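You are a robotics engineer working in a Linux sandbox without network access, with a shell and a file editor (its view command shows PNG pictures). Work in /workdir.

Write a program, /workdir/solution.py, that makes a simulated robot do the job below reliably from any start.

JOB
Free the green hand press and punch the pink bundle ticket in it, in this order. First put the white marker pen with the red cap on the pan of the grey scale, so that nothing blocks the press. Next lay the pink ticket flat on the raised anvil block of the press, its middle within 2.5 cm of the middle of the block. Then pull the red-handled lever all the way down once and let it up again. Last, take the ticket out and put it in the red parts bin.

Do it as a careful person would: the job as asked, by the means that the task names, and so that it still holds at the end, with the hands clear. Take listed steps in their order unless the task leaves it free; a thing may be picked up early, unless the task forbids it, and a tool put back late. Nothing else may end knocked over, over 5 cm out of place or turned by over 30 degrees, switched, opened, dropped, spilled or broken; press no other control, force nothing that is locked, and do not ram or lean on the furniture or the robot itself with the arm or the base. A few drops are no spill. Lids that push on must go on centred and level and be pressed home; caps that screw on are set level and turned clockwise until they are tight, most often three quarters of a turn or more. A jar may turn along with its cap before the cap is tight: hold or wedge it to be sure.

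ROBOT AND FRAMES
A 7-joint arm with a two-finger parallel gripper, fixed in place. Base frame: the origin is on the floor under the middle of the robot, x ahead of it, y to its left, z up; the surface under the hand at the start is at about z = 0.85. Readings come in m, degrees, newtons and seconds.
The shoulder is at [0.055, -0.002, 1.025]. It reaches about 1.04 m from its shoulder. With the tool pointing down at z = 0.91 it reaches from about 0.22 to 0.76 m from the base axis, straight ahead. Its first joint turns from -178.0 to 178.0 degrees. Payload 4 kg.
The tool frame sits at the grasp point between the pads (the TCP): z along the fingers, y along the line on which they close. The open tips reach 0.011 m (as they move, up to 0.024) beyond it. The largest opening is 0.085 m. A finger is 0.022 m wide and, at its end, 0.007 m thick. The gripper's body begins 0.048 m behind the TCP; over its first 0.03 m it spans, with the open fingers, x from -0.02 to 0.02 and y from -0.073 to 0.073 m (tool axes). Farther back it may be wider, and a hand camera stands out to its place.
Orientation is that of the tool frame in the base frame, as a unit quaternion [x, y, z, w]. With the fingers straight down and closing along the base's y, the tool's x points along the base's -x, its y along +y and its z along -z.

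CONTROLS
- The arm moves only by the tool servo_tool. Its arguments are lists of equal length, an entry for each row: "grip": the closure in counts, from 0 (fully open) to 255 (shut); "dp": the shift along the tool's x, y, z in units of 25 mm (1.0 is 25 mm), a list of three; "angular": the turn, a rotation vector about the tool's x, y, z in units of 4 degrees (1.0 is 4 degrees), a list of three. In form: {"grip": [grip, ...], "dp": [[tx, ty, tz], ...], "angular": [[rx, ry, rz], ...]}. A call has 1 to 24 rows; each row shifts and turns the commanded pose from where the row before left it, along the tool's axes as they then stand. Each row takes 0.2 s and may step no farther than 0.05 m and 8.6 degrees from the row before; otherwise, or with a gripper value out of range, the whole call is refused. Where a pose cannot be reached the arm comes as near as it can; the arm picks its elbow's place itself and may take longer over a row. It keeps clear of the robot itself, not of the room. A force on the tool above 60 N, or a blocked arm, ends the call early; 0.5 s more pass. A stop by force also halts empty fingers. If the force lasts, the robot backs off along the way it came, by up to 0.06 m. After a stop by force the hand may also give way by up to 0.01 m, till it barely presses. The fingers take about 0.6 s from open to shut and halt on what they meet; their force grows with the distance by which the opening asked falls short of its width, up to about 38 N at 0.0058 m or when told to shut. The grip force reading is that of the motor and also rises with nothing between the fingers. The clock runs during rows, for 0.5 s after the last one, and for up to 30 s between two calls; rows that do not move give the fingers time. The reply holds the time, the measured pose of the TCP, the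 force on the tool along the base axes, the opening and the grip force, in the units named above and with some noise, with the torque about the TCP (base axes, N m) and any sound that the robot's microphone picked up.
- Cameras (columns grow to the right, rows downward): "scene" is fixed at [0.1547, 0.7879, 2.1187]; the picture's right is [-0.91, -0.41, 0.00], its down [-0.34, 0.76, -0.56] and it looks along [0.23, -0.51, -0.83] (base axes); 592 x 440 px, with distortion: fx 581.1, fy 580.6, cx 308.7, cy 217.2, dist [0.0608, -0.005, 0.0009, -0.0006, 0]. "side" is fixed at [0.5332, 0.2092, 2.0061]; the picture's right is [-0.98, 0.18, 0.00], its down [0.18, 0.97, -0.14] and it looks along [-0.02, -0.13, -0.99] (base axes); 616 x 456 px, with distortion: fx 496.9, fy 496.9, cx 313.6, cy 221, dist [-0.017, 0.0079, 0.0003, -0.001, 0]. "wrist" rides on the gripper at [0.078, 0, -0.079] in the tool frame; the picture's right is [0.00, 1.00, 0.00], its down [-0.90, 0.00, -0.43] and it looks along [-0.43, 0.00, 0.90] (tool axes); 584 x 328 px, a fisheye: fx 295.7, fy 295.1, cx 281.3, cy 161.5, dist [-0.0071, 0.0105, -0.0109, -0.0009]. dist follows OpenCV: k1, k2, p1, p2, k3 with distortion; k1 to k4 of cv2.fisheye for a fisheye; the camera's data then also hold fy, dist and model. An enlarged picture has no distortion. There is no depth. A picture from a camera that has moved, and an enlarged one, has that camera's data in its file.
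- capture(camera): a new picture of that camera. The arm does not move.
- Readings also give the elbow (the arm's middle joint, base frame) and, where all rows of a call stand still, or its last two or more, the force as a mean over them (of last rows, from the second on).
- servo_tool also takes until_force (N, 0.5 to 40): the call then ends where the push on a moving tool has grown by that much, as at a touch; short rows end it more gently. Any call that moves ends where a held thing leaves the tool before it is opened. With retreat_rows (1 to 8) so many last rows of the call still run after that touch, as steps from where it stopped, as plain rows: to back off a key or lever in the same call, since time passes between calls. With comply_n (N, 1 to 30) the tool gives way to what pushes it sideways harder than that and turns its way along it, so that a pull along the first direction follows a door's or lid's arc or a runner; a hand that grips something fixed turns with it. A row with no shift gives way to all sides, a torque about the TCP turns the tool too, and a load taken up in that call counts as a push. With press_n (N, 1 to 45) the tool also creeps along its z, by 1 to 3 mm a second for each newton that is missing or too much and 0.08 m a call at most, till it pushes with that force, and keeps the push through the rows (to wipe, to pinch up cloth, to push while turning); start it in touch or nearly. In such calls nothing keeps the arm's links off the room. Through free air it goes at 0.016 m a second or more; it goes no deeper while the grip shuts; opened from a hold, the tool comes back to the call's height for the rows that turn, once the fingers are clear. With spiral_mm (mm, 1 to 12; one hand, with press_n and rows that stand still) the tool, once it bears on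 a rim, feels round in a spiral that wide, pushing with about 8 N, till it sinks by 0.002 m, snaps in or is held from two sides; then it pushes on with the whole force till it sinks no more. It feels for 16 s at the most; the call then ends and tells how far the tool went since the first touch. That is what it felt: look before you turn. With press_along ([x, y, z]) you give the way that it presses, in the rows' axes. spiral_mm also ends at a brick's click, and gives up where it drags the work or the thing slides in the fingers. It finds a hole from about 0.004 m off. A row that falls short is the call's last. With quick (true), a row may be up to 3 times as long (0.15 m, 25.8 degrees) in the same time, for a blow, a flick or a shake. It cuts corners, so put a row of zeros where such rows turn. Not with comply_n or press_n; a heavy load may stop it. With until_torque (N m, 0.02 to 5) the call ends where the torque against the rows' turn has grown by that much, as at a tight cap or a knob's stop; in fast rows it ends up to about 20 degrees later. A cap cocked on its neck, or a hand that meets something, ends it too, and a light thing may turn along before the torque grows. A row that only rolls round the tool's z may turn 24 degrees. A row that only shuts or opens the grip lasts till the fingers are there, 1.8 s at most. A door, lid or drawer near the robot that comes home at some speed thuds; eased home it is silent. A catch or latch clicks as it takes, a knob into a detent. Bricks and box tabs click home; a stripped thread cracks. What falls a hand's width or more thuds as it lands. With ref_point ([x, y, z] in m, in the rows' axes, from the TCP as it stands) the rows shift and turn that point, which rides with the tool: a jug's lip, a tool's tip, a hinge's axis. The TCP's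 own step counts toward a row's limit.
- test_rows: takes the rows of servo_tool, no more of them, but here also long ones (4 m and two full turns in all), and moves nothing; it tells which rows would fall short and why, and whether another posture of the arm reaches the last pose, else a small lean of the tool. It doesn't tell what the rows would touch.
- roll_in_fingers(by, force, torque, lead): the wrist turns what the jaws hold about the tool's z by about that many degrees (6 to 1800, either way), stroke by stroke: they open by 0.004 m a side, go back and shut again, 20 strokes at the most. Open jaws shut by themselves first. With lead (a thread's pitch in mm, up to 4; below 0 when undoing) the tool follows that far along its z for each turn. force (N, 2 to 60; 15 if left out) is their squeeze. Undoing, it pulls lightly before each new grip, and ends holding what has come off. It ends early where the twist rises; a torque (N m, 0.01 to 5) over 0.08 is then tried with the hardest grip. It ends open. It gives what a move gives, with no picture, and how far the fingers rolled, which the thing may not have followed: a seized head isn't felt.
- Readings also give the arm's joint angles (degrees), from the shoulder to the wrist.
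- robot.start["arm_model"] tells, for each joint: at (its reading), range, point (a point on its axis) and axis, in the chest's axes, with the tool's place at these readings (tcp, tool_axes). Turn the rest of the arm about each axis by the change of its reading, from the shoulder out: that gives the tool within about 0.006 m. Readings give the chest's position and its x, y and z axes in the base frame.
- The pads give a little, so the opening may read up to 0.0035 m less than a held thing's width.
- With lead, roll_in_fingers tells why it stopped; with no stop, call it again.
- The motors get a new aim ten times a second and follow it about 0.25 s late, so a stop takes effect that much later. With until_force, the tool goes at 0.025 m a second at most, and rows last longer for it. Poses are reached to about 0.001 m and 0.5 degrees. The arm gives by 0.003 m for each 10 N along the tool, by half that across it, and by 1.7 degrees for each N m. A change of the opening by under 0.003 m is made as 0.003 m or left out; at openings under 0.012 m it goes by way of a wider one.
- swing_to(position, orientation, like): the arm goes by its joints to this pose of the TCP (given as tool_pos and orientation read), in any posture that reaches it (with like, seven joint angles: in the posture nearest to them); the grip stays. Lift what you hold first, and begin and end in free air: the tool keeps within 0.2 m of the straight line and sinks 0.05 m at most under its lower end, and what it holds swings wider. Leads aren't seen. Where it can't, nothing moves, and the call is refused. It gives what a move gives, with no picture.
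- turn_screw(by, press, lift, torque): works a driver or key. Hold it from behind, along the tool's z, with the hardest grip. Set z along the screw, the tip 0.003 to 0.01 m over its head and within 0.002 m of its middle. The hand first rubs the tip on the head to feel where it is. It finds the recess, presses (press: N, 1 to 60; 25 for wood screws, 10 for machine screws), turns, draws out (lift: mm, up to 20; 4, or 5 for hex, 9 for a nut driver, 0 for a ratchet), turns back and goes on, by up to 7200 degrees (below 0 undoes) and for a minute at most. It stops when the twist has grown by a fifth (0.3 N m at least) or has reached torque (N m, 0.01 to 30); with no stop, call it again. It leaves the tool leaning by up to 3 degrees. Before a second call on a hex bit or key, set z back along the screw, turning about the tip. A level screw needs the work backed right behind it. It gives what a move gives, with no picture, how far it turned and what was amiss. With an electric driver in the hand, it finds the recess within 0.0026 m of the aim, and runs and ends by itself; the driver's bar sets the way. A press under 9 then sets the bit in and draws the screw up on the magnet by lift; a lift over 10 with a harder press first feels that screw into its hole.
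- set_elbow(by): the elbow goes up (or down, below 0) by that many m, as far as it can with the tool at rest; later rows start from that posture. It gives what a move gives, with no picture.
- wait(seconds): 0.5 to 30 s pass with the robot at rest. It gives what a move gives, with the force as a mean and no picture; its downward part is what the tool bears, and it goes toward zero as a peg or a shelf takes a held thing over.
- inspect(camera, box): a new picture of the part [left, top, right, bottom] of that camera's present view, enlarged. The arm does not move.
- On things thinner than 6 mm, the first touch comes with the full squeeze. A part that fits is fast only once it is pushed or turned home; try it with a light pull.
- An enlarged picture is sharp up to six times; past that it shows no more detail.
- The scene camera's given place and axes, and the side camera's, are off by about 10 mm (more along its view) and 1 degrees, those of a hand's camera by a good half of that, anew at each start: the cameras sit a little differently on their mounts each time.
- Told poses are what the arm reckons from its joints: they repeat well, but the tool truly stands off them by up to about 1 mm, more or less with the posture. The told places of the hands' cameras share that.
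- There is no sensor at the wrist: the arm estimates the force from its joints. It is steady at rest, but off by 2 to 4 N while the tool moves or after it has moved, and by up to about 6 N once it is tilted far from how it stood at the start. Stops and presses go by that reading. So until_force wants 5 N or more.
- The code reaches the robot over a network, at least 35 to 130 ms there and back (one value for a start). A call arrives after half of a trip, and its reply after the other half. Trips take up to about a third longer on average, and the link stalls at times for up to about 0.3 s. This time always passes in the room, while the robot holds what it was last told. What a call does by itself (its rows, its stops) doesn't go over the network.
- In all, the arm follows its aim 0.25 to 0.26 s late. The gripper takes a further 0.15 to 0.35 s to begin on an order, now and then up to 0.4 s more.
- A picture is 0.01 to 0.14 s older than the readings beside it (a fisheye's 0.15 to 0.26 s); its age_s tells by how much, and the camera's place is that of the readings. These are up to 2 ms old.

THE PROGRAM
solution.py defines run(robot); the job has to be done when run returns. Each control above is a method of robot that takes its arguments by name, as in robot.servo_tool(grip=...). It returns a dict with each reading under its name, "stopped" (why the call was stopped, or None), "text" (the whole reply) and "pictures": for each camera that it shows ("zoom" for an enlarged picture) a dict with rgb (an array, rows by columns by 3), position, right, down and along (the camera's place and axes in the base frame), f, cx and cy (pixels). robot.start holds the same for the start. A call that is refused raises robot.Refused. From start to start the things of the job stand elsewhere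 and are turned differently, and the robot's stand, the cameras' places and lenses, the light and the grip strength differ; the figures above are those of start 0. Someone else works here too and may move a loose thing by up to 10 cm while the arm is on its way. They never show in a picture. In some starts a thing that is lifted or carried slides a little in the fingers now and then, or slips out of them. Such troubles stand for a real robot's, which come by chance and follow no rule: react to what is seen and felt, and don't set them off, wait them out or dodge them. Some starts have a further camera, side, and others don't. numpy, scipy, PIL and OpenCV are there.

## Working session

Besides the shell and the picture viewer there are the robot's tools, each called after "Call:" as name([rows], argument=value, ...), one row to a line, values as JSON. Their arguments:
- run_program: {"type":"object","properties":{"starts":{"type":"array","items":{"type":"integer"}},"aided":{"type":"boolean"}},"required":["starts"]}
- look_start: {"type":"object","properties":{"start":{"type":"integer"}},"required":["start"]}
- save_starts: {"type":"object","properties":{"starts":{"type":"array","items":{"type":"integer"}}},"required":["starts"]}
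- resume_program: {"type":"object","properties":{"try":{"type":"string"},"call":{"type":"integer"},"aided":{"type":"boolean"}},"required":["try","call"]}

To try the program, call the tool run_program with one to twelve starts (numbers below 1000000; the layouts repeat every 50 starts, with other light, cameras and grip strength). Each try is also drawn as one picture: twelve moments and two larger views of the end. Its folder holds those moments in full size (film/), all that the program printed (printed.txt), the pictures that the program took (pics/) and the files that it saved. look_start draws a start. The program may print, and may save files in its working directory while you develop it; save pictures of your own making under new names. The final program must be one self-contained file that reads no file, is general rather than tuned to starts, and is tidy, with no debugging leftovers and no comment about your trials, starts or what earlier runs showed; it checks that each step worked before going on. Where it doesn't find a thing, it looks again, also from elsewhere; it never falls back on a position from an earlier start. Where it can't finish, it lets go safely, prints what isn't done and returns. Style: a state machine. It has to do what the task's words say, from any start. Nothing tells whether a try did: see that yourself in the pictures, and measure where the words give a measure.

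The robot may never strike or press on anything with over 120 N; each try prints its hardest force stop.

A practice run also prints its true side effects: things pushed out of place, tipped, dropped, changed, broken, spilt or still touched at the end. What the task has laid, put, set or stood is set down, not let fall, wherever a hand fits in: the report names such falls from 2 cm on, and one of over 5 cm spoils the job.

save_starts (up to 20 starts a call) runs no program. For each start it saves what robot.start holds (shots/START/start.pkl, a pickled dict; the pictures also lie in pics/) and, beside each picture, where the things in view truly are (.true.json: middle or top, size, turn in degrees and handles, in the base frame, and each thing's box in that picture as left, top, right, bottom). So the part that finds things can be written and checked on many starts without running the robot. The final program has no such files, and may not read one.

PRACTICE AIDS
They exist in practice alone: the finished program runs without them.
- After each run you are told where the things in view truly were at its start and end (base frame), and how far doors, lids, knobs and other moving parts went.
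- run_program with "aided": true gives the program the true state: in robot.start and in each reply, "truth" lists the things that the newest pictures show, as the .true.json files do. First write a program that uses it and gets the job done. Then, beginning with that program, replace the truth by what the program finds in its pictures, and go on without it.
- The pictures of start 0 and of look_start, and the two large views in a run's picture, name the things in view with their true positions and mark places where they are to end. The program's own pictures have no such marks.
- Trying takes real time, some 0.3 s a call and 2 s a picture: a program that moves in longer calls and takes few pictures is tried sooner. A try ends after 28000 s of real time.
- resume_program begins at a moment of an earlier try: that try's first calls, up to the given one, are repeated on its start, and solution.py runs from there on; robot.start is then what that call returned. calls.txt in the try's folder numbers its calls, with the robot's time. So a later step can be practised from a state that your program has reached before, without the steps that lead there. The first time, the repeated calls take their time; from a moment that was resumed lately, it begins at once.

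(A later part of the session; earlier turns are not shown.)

View /workdir/dev/m1.png

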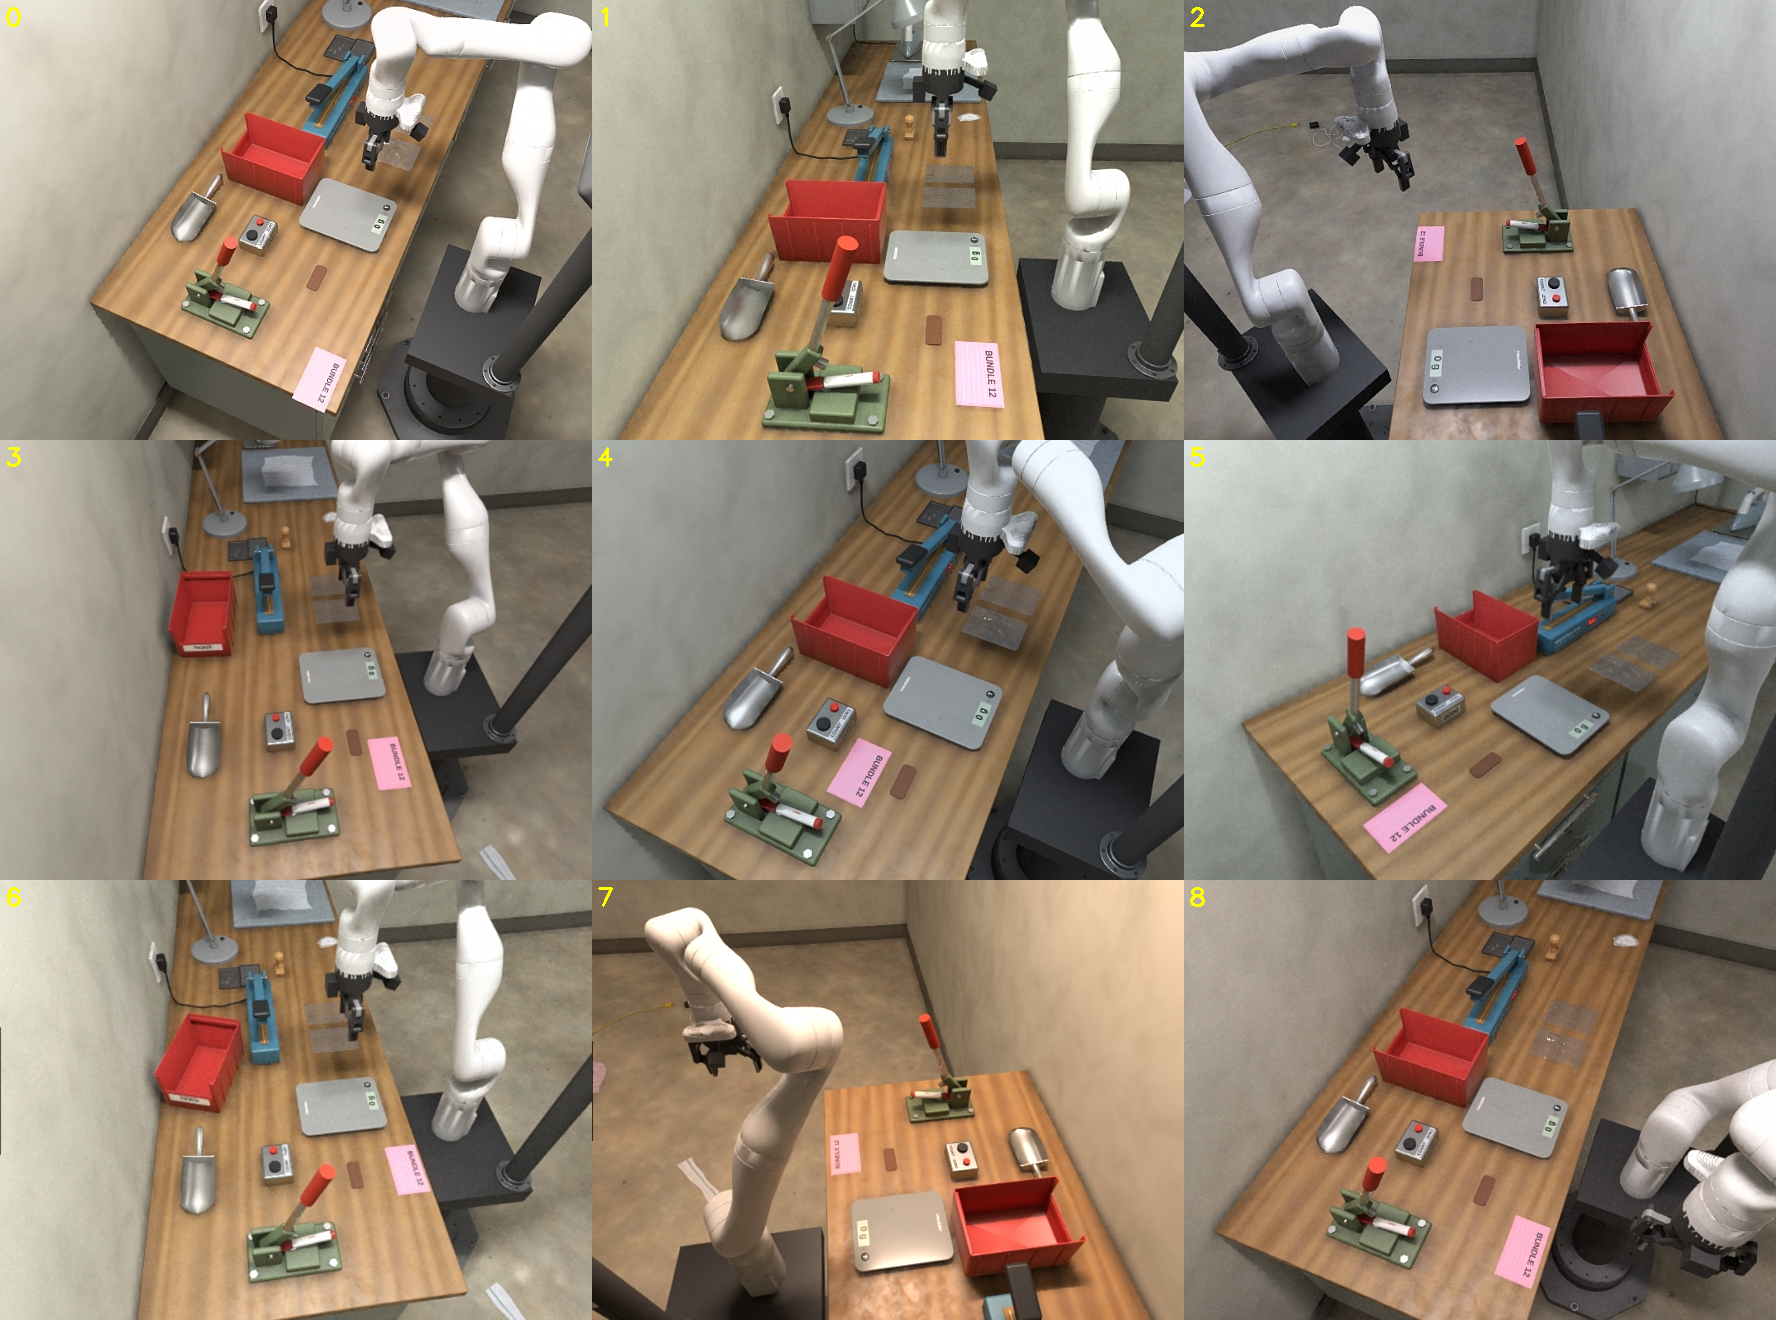

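View /workdir/dev/m2.png

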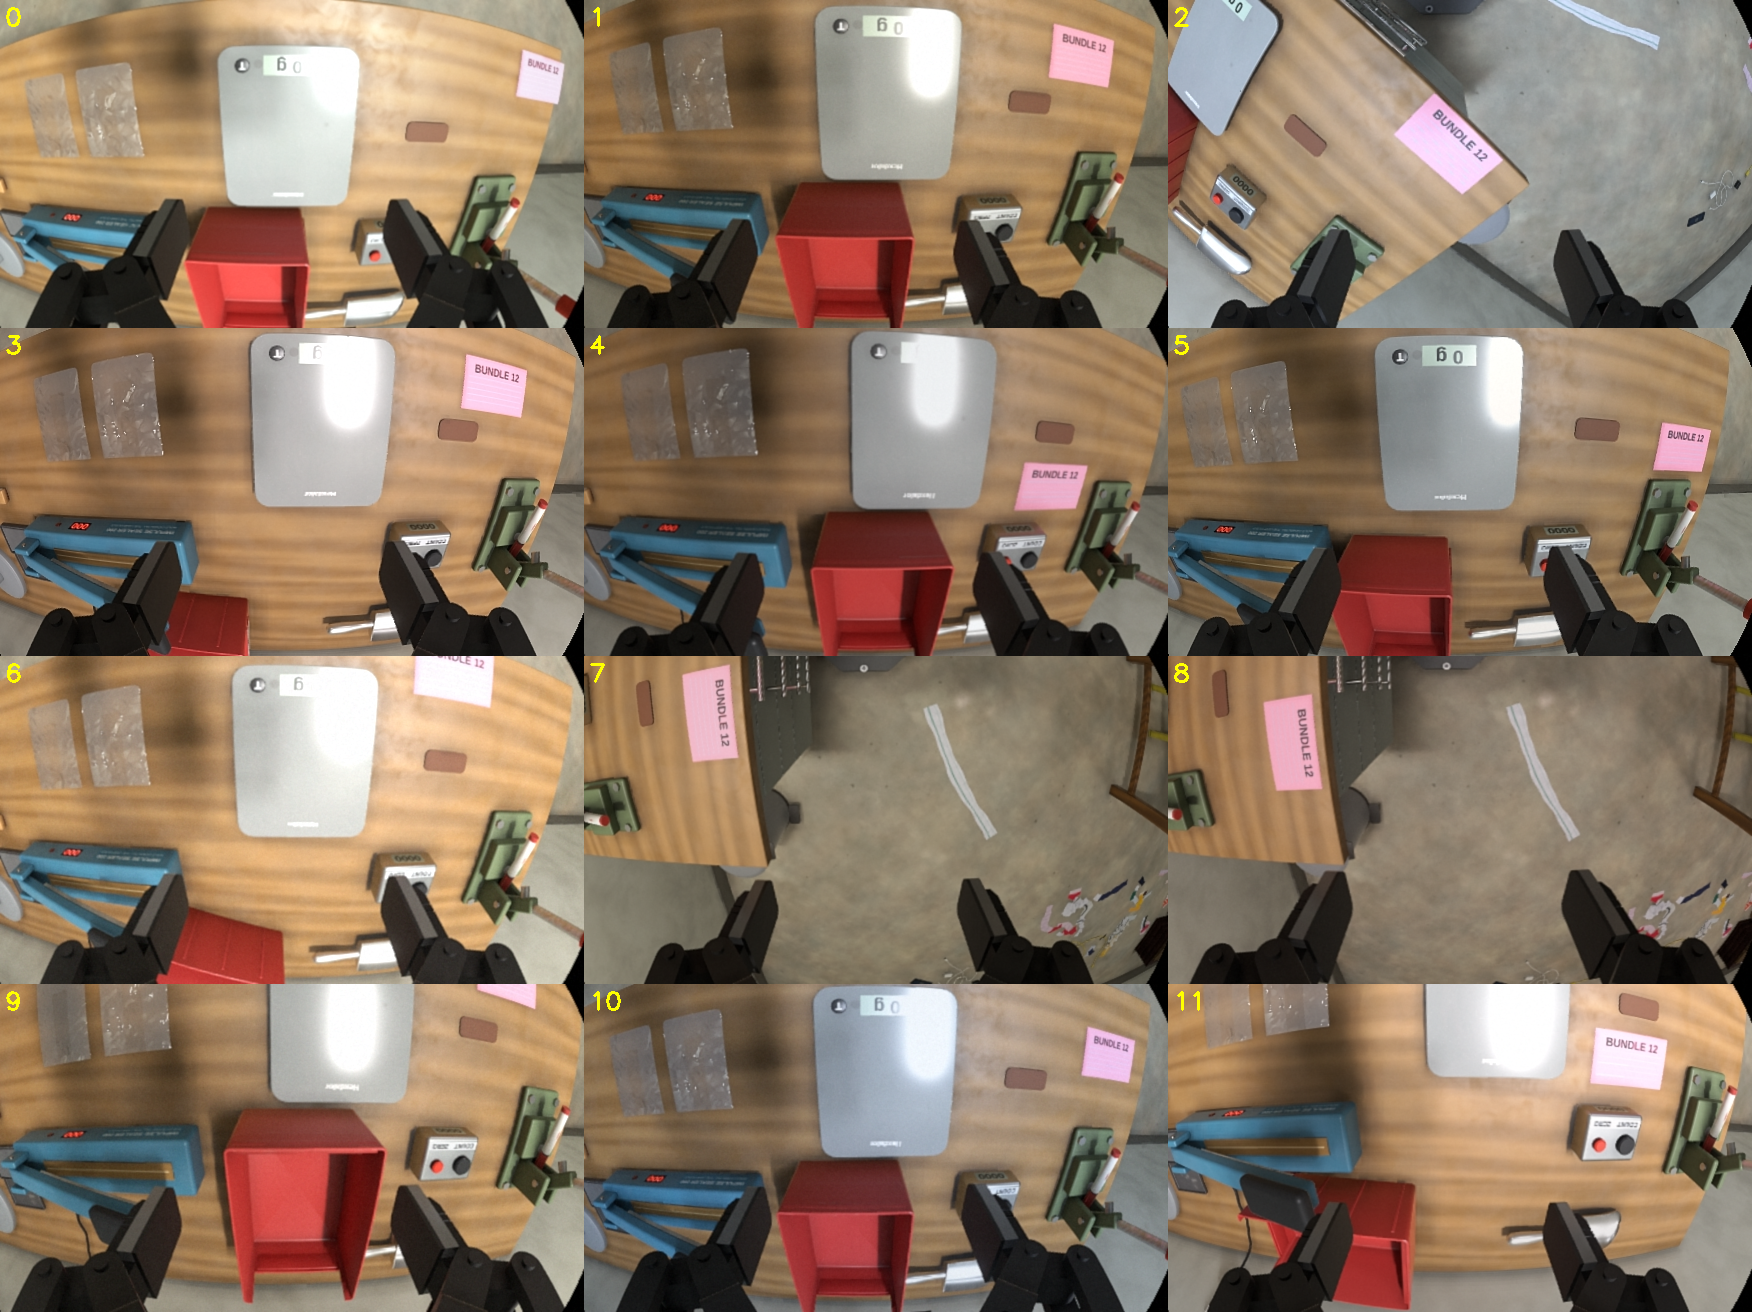

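```bash
cd /workdir; cat > dev/lib.py <<'E'
import numpy as np, cv2, pickle, time
from scipy.spatial.transform import Rotation as Rot
def unit(v):
    v=np.asarray(v,float); return v/np.linalg.norm(v)
class Arm:
    def __init__(s,robot):
        s.r=robot; s.last=robot.start; s.grip=0; s.n=0
    @property
    def p(s): return np.array(s.last['tool_pos'],float)
    @property
    def R(s): return Rot.from_quat(s.last['orientation']).as_matrix()
    def rows(s,poses,step=0.045,ang=8.0):
        p,R=s.p,s.R; dp=[];an=[]
        for p1,R1 in poses:
            p1=np.asarray(p1,float); R1=R if R1 is None else R1
            rv=Rot.from_matrix(R.T@R1).as_rotvec()
            n=max(1,int(np.ceil(max(np.linalg.norm(p1-p)/step,np.degrees(np.linalg.norm(rv))/ang))))
            d=(p1-p)/n
            for i in range(n):
                dp.append((R.T@d/0.025).tolist()); an.append((np.degrees(rv)/n/4).tolist())
                R=R@Rot.from_rotvec(rv/n).as_matrix()
            p=p1
        return dp,an
    def path(s,poses,step=0.045,ang=8.0,grip=None,**kw):
        if grip is not None: s.grip=grip
        dp,an=s.rows(poses,step,ang)
        for i in range(0,len(dp),24):
            s.last=s.r.servo_tool(grip=[s.grip]*len(dp[i:i+24]),dp=dp[i:i+24],angular=an[i:i+24],**kw)
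            if s.last['stopped']: break
        s.log('move',poses[-1][0]); return s.last
    def move(s,p,R=None,**kw): return s.path([(p,R)],**kw)
    def setgrip(s,g,n=1):
        s.grip=g; s.last=s.r.servo_tool(grip=[g]*n,dp=[[0,0,0]]*n,angular=[[0,0,0]]*n); s.log('grip'); return s.last
    def swing(s,p,R,like=None):
        kw={} if like is None else {'like':list(map(float,like))}
        s.last=s.r.swing_to(position=list(map(float,p)),orientation=Rot.from_matrix(R).as_quat().tolist(),**kw); s.log('swing',p); return s.last
    def log(s,w,p=None):
        l=s.last
        print(w,'t',l['t'],'p',l['tool_pos'],'err',None if p is None else np.round((s.p-p)*1000,1),'F',l['wrist_force'],'w',l['grip_width'],'ff',l['finger_force'],'q',l['joint angles'],'STOP '+str(l['stopped']) if l['stopped'] else '', [k for k in l['text'].split('\n') if 'sound' in k.lower() or 'heard' in k.lower()] or '')
def frame(z,x):
    z=unit(z); x=np.asarray(x,float); x=unit(x-z*(x@z)); return np.column_stack([x,np.cross(z,x),z])
def truth(rep,name):
    t=rep.get('truth')
    t=t['things'] if isinstance(t,dict) else t
    for k in t or []:
        if k['name']==name: return k
E
cat > dev/e1.py <<'E'
def run(robot):
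    a=Arm(robot)
    print(robot.start.keys()); print(type(robot.start['truth']))
    r=robot.inspect(camera='scene',box=[165,225,285,345]); print(r['text']); print({k:v for k,v in r['pictures']['zoom'].items() if k!='rgb'})
    r=robot.inspect(camera='side',box=[250,300,360,390])
    anv=np.array([0.591,0.33,0.89])
    a.move([0.37,0.2,1.2]); print(a.last['text']); print(a.last.keys(), a.last['pictures'].keys())
    a.move([0.37,0.33,1.15],frame([0,0,-1],[-1,0,0]))
    robot.capture(camera='wrist')
    a.move([0.40,0.33,1.0],frame([0.3,0,-1],[-1,0,0]))
    robot.capture(camera='wrist')
    r=robot.inspect(camera='wrist',box=[200,80,380,260])
    a.move([0.40,0.33,0.97],frame([0.7,0,-1],[-1,0,0]))
    robot.capture(camera='wrist')
    r=robot.inspect(camera='wrist',box=[200,60,380,240])
    a.move([0.40,0.2,1.05],frame([0.3,0,-1],[-1,0,0]))
    a.move([0.58,0.2,1.02],frame([0,0.4,-1],[0,-1,0]))
    robot.capture(camera='wrist')
    r=robot.inspect(camera='wrist',box=[150,60,410,260])
    a.move([0.58,0.22,1.0],frame([0,0.8,-1],[0,-1,0]))
    robot.capture(camera='wrist')
    r=robot.inspect(camera='wrist',box=[150,40,410,260])
E
cat dev/lib.py dev/e1.py > solution.py
```

```text
(no output)
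```

Call:
run_program(starts=[0], aided=true)

```text
start 0: the program ran to its end; ended at 13 s after 18 calls; force stops 0; side effects: none; picture: runs/003_start0/film.png
truly, at the start (base frame, m): marker pen middle [0.573, 0.329, 0.907], turned 1.0 degrees; bench scale pan top [0.444, -0.03, 0.868], turned -90.0 degrees; bundle ticket middle [0.318, 0.396, 0.851], turned 90.0 degrees; snap press anvil top [0.591, 0.33, 0.89], turned -90.0 degrees; snap press lever middle [0.582, 0.33, 1.046], turned to -55.0 degrees (shut -55.0, open 0.0); packed bin middle [0.663, -0.08, 0.912], turned 90.0 degrees; bench scale tare button middle [0.34, -0.085, 0.869], slid to -0.0 (shut 0.0, open 0.002); bench scale middle [0.426, -0.03, 0.859], turned -90.0 degrees; leather tab middle [0.426, 0.17, 0.852], turned -90.0 degrees; zero key middle [0.612, 0.106, 0.897], slid to -0.0 (shut 0.0, open 0.005); poly bag middle [0.399, -0.29, 0.85], its own corners [[0.326, -0.24, 0.85], [0.326, -0.34, 0.851], [0.466, -0.34, 0.85], [0.466, -0.24, 0.85]], 100% lying open; count key middle [0.612, 0.149, 0.897], slid to -0.0 (shut 0.0, open 0.005); tally counter middle [0.606, 0.13, 0.871], turned -90.0 degrees; sealer arm middle [0.606, -0.336, 0.985], turned to -16.0 degrees (shut -16.0, open 0.0)
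truly, at the end (base frame, m): marker pen middle [0.573, 0.329, 0.907], turned 1.0 degrees; bench scale pan top [0.444, -0.03, 0.868], turned -90.0 degrees; bundle ticket middle [0.318, 0.396, 0.851], turned 90.0 degrees; snap press anvil top [0.591, 0.33, 0.89], turned -90.0 degrees; snap press lever middle [0.582, 0.33, 1.046], turned to -55.0 degrees (shut -55.0, open 0.0); packed bin middle [0.663, -0.08, 0.912], turned 90.0 degrees; count key middle [0.612, 0.149, 0.897], slid to -0.0 (shut 0.0, open 0.005); zero key middle [0.612, 0.106, 0.897], slid to -0.0 (shut 0.0, open 0.005); tally counter middle [0.606, 0.13, 0.871], turned -90.0 degrees; leather tab middle [0.426, 0.17, 0.852], turned -90.0 degrees; bench scale middle [0.426, -0.03, 0.859], turned -90.0 degrees; parts scoop middle [0.786, 0.11, 0.871], turned -90.0 degrees; bench scale tare button middle [0.34, -0.085, 0.869], slid to -0.0 (shut 0.0, open 0.002)
truly, parts that move: snap press lever turns from -55 (shut) to 0 (open) degrees: -55 at the start, -55 to -55 on the way, -55 at the end; bench scale tare button slides from 0 (shut) to 2 (open) mm: -0 at the start, -0 to -0 on the way, -0 at the end; zero key slides from 0 (shut) to 5 (open) mm: -0 at the start, -0 to -0 on the way, -0 at the end; count key slides from 0 (shut) to 5 (open) mm: -0 at the start, -0 to -0 on the way, -0 at the end; sealer arm turns from -16 (shut) to 0 (open) degrees: -16 at the start, -16 to -16 on the way, -16 at the end
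dict_keys(['stopped', 'text', 't', 'tool_pos', 'orientation', 'wrist_force', 'torque', 'grip_width', 'finger_force', 'joint angles', 'elbow', 'chest position', 'chest axes', 'truth', 'pictures', 'arm_model'])
<class 'list'>
3.71 times; it has an f, cx and cy of its own
{'position': array([0.1547, 0.7879, 2.1187]), 'right': array([-0.9127, -0.4087,  0.    ]), 'down': array([-0.3394,  0.758 , -0.557 ]), 'along': array([ 0.2277, -0.5083, -0.8305]), 'f': 2155.7, 'cx': 605.0, 'cy': -28.7, 'age_s': 0.104}
move t 2.2 p [0.3704, 0.2001, 1.2002] err [0.4 0.1 0.2] F [-0.5, -0.9, 0.1] w 0.0851 ff 0.0 q [-15.2, 22.6, -79.1, 67.2, 23.3, 107.1, 123.9]  
t: 2.2
tool_pos: [0.3704, 0.2001, 1.2002]
orientation: [0.002, 1.0, -0.002, 0.0]
wrist_force: [-0.5, -0.9, 0.1]
torque: [-0.12, -0.28, 0.04]
grip_width: 0.0851
finger_force: 0.0
joint angles: [-15.2, 22.6, -79.1, 67.2, 23.3, 107.1, 123.9]
elbow: [0.2079, -0.0512, 1.4159]
joints allow a turn about the tool's z of: [320.0, -70.0]
chest position: [0.0, -0.0001, 1.0249]
chest axes: [[1.0, 0.0, 0.0], [0.0, 1.0, 0.0], [0.0, 0.0, 1.0]]
dict_keys(['stopped', 'text', 't', 'tool_pos', 'orientation', 'wrist_force', 'torque', 'grip_width', 'finger_force', 'joint angles', 'elbow', "joints allow a turn about the tool's z of", 'chest position', 'chest axes', 'truth', 'pictures']) dict_keys([])
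move t 3.7 p [0.369, 0.33, 1.1504] err [-1.   0.   0.4] F [1.4, -1.1, 1.1] w 0.0851 ff 0.1 q [13.2, 31.9, -68.5, 62.0, 30.4, 103.3, 109.3]  
move t 5.2 p [0.4002, 0.3311, 0.9999] err [ 0.2  1.1 -0.1] F [0.6, -0.6, 1.6] w 0.0851 ff 0.1 q [11.1, 30.7, -63.5, 95.3, 46.1, 69.8, 94.0]  
move t 6.7 p [0.4002, 0.3301, 0.9706] err [0.2 0.1 0.6] F [-0.1, -0.7, 1.9] w 0.0851 ff 0.0 q [25.0, 27.1, -53.2, 110.7, 66.3, 62.6, 67.9]  
move t 8.5 p [0.3992, 0.2006, 1.0494] err [-0.8  0.6 -0.6] F [-0.3, 1.8, -0.1] w 0.0851 ff 0.0 q [-25.6, 13.4, -76.3, 104.2, 29.0, 63.6, 120.2]  
move t 11.9 p [0.5431, 0.1983, 1.0244] err [-36.9  -1.7   4.4] F [-1.1, -1.2, 0.8] w 0.0851 ff 0.1 q [-12.7, 83.5, -137.5, 84.2, 87.2, 117.0, 175.3]  
move t 12.9 p [0.543, 0.1984, 1.0252] err [-37.  -21.6  25.2] F [-1.2, -0.9, 0.5] w 0.0851 ff 0.1 q [-12.7, 83.4, -137.5, 84.1, 87.2, 117.0, 175.2]
```

```bash
cd /workdir; ls runs/003_start0 runs/003_start0/pics runs/003_start0/film; cat runs/003_start0/calls.txt | cut -c1-200; cat > dev/grid.py <<'E'
import sys,cv2,numpy as np
out=sys.argv[1]; n=int(sys.argv[2]); sc=float(sys.argv[3])
ims=[]
for f in sys.argv[4:]:
    im=cv2.imread(f)
    if sc!=1: im=cv2.resize(im,None,fx=sc,fy=sc,interpolation=cv2.INTER_CUBIC if sc>1 else cv2.INTER_AREA)
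    cv2.putText(im,'/'.join(f.split('/')[-3:]).replace('/pics',''),(3,14),0,0.45,(0,255,255),1); ims.append(im)
H=max(i.shape[0] for i in ims);W=max(i.shape[1] for i in ims)
o=np.zeros((H*((len(ims)+n-1)//n),W*n,3),np.uint8)
for k,i in enumerate(ims): o[k//n*H:k//n*H+i.shape[0],k%n*W:k%n*W+i.shape[1]]=i
cv2.imwrite(out,o)
E
python3 dev/grid.py dev/m1.png 3 1 $(ls runs/003_start0/pics/*.png | grep -v 000_)
```

```text
runs/003_start0:
calls.txt
film
film.png
pics
printed.txt
solution.py

runs/003_start0/film:
00_0s.png
01_0s.png
02_5s.png
03_5s.png
04_5s.png
05_5s.png
06_12s.png
07_12s.png
08_12s.png
09_12s.png
10_13s.png
11_13s.png

runs/003_start0/pics:
000_scene.json
000_scene.png
000_side.json
000_side.png
000_wrist.json
000_wrist.png
001_zoom.json
001_zoom.png
002_zoom.json
002_zoom.png
005_wrist.json
005_wrist.png
008_wrist.json
008_wrist.png
009_zoom.json
009_zoom.png
011_wrist.json
011_wrist.png
012_zoom.json
012_zoom.png
016_wrist.json
016_wrist.png
017_zoom.json
017_zoom.png
019_wrist.json
019_wrist.png
020_zoom.json
020_zoom.png
1 0.3 s inspect
2 0.4 s inspect
3 2.2 s servo_tool
4 3.7 s servo_tool
5 3.9 s capture
6 5.2 s servo_tool
7 5.4 s capture
8 5.5 s inspect
9 6.7 s servo_tool
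10 6.8 s capture
11 6.9 s inspect
12 8.5 s servo_tool
13 11.9 s servo_tool
14 12.0 s capture
15 12.1 s inspect
16 12.9 s servo_tool
17 13.0 s capture
18 13.1 s inspect
```

View /workdir/dev/m1.png

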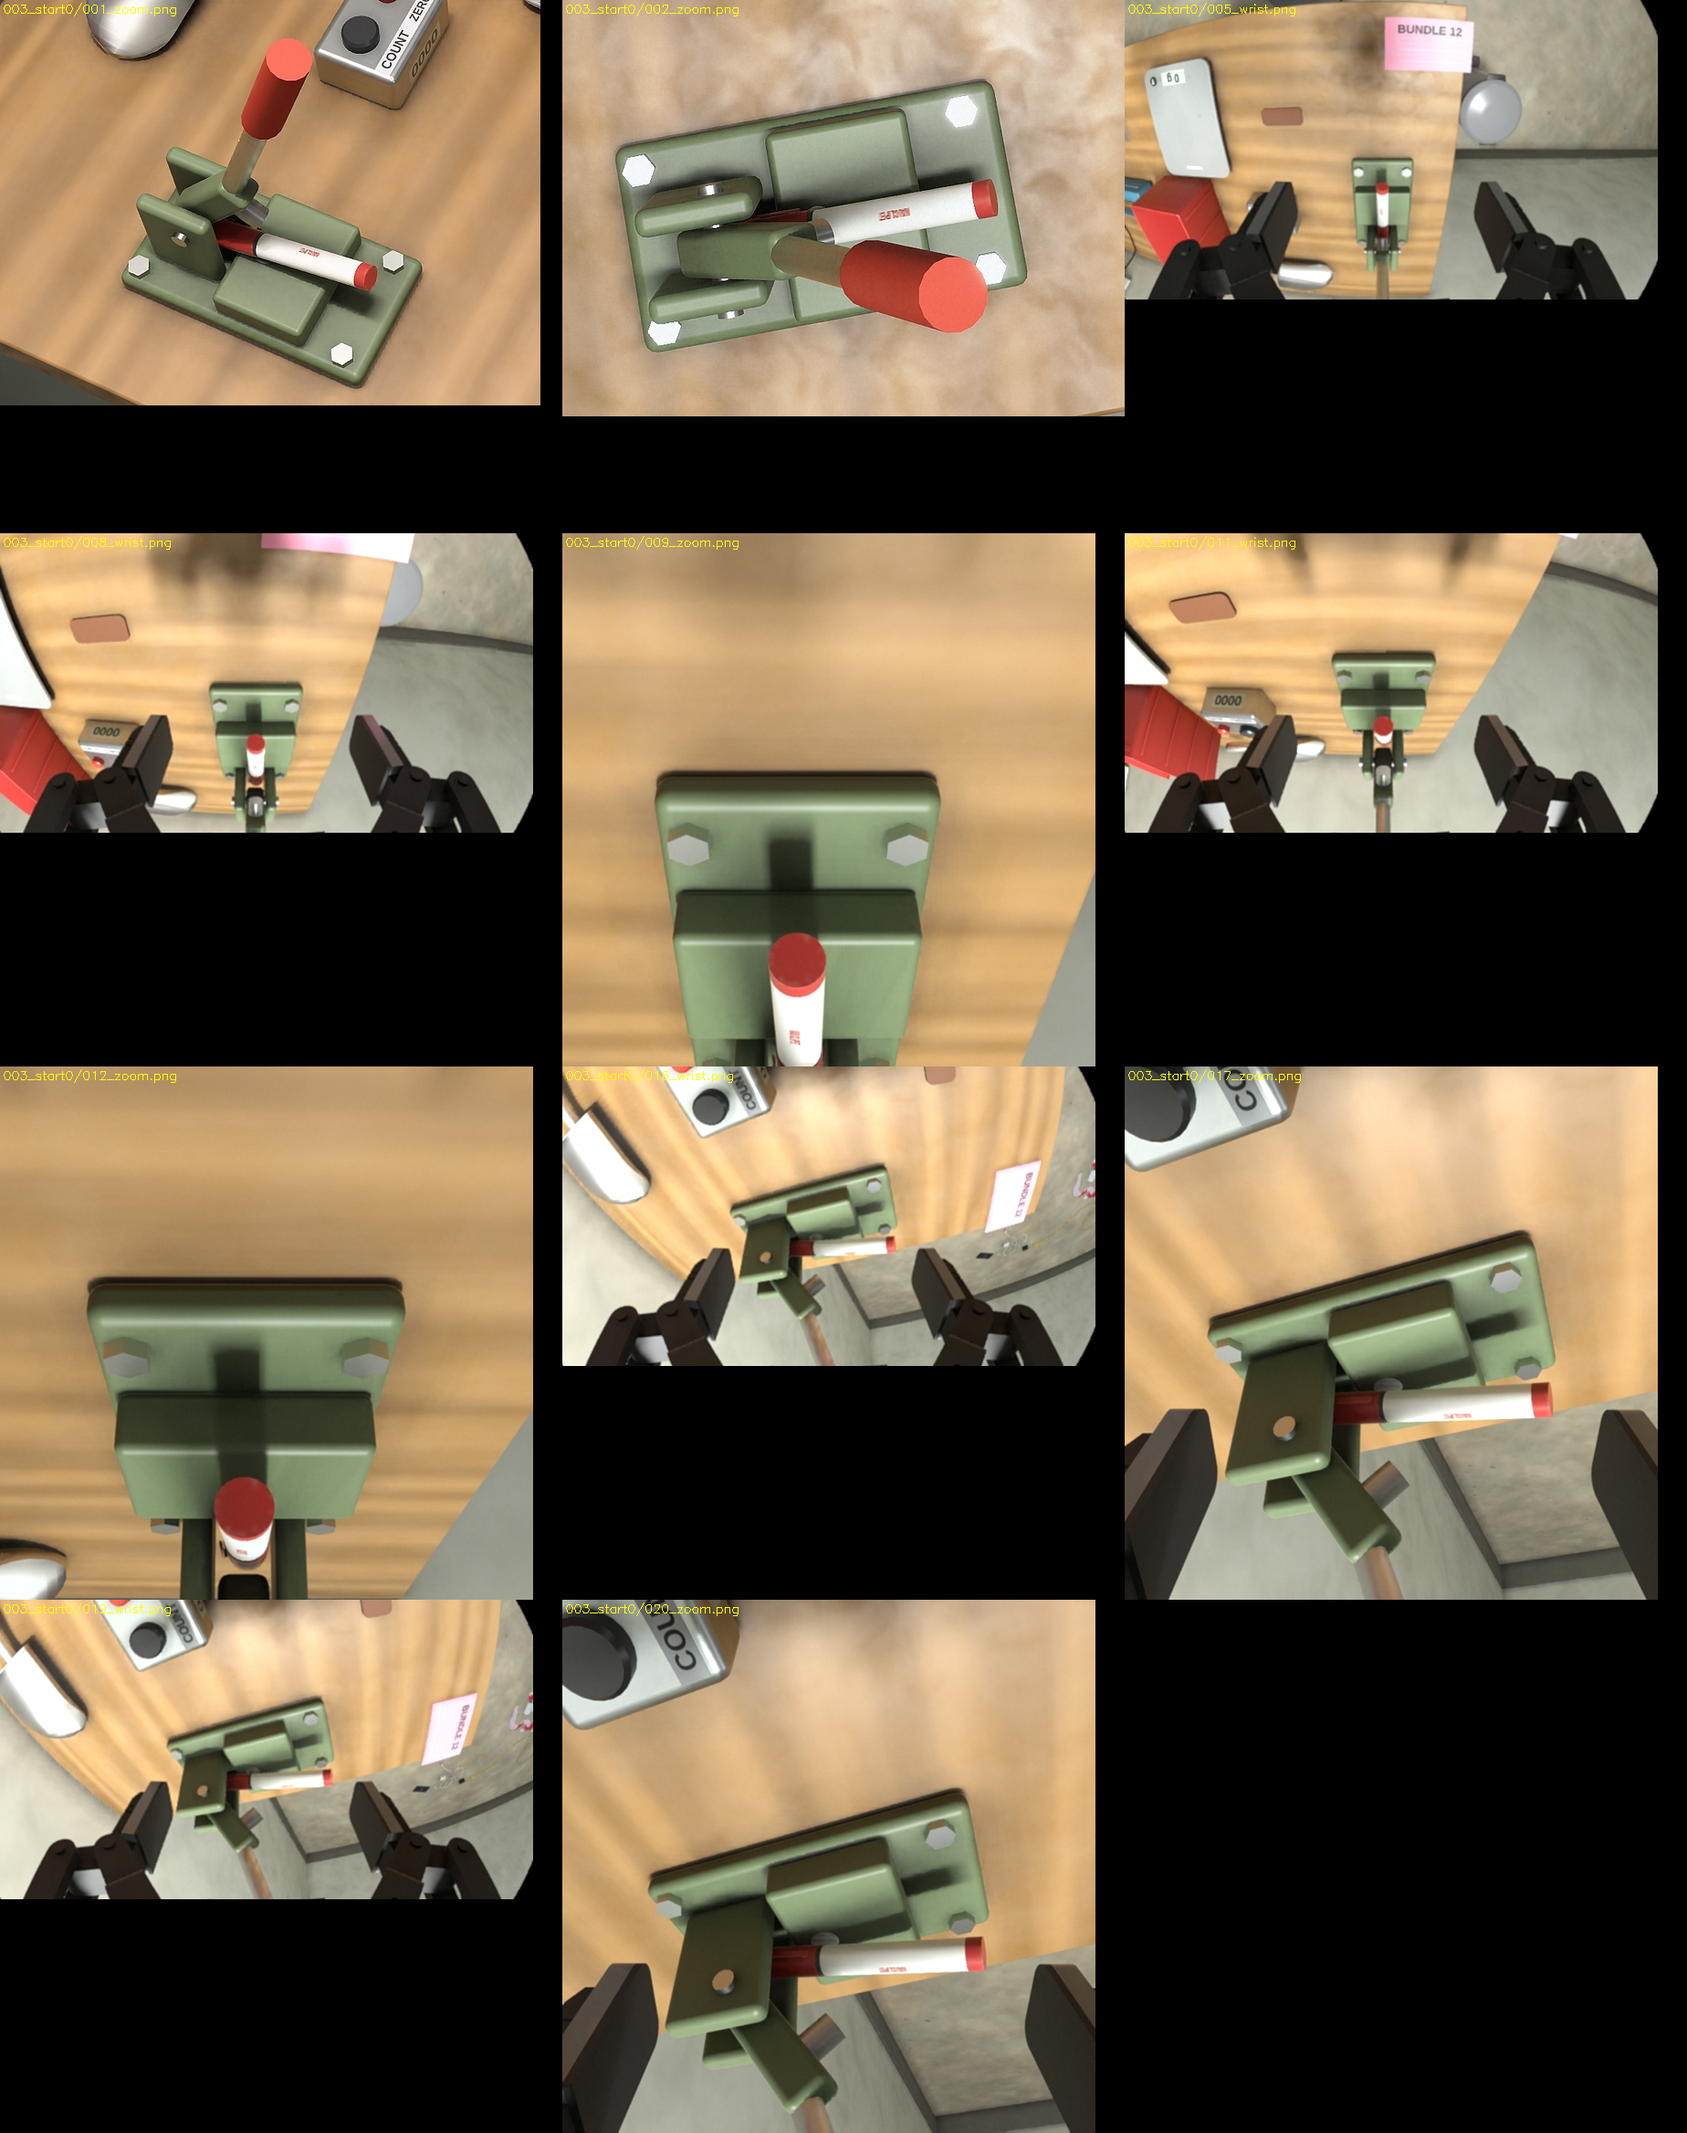

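```bash
cd /workdir; cat > dev/cam.py <<'E'
import numpy as np, cv2, json
class Cam:
    def __init__(s,d):
        s.c=np.array(d['position'],float); R=np.array([d['right'],d['down'],d['along']],float)
        u,_,v=np.linalg.svd(R); s.R=u@v
        s.K=np.array([[d['f'],0,d['cx']],[0,d.get('fy',d['f']),d['cy']],[0,0,1.]])
        s.dist=np.array(d.get('dist',[0]*5),float); s.fish=d.get('model')=='fisheye'; s.rgb=d.get('rgb')
    def proj(s,P):
        P=np.asarray(P,float); q=(P-s.c)@s.R.T; x,y,z=q[...,0],q[...,1],q[...,2]
        if s.fish:
            r=np.hypot(x,y)+1e-12; t=np.arctan2(r,z); k=s.dist
            d=t*(1+k[0]*t**2+k[1]*t**4+k[2]*t**6+k[3]*t**8); a,b=x/r*d,y/r*d
        else:
            a,b=x/z,y/z; r2=a*a+b*b; k=s.dist; g=1+k[0]*r2+k[1]*r2**2+k[4]*r2**3
            a,b=a*g+2*k[2]*a*b+k[3]*(r2+2*a*a), b*g+k[2]*(r2+2*b*b)+2*k[3]*a*b
        return np.stack([a*s.K[0,0]+s.K[0,2],b*s.K[1,1]+s.K[1,2]],-1)
    def ray(s,uv):
        uv=np.asarray(uv,float); sh=uv.shape[:-1]; p=uv.reshape(-1,1,2)
        n=(cv2.fisheye.undistortPoints(p,s.K,s.dist) if s.fish else cv2.undistortPoints(p,s.K,s.dist)).reshape(-1,2)
        d=np.c_[n,np.ones(len(n))]@s.R; d/=np.linalg.norm(d,axis=1,keepdims=True); return d.reshape(sh+(3,))
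    def onz(s,uv,z):
        d=s.ray(uv); return s.c+d*((z-s.c[2])/d[...,2:3])
def load(path):
    d=json.load(open(path[:-4]+'.json')); d['rgb']=cv2.imread(path)[:,:,::-1].copy(); return Cam(d)
def ortho(cam,x0,x1,y0,y1,z,res):
    X,Y=np.meshgrid(np.arange(x0,x1,res),np.arange(y1,y0,-res)); uv=cam.proj(np.stack([X,Y,X*0+z],-1)).astype(np.float32)
    return cv2.remap(cam.rgb,uv[...,0],uv[...,1],cv2.INTER_LINEAR)
E
cat > dev/t1.py <<'E'
import sys; sys.path.insert(0,'dev')
from cam import *
def gridded(c,x0,x1,y0,y1,z,res,g):
    o=ortho(c,x0,x1,y0,y1,z,res)[:,:,::-1].copy()
    for x in np.arange(np.ceil(x0/g)*g,x1,g):
        i=int(round((x-x0)/res)); o[:,i:i+1]=(o[:,i:i+1]*0.6).astype(np.uint8); cv2.putText(o,'%.2f'%x,(i+2,12),0,0.4,(255,0,0),1)
    for y in np.arange(np.ceil(y0/g)*g,y1,g):
        i=int(round((y1-y)/res)); o[i:i+1]=(o[i:i+1]*0.6).astype(np.uint8); cv2.putText(o,'%.2f'%y,(2,i-2),0,0.4,(255,0,0),1)
    return o
if __name__=='__main__':
    a=gridded(load('runs/003_start0/pics/000_side.png'),0.1,1.0,-0.5,0.6,0.85,0.0012,0.1)
    b=gridded(load('runs/003_start0/pics/005_wrist.png'),0.1,1.0,-0.5,0.6,0.85,0.0012,0.1)
    cv2.imwrite('dev/m1.png',np.hstack([a,b]))
E
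python3 dev/t1.py; python3 dev/grid.py dev/m2.png 2 1.5 runs/003_start0/pics/{002,001,017,020}_zoom.png
```

```text
(no output)
```

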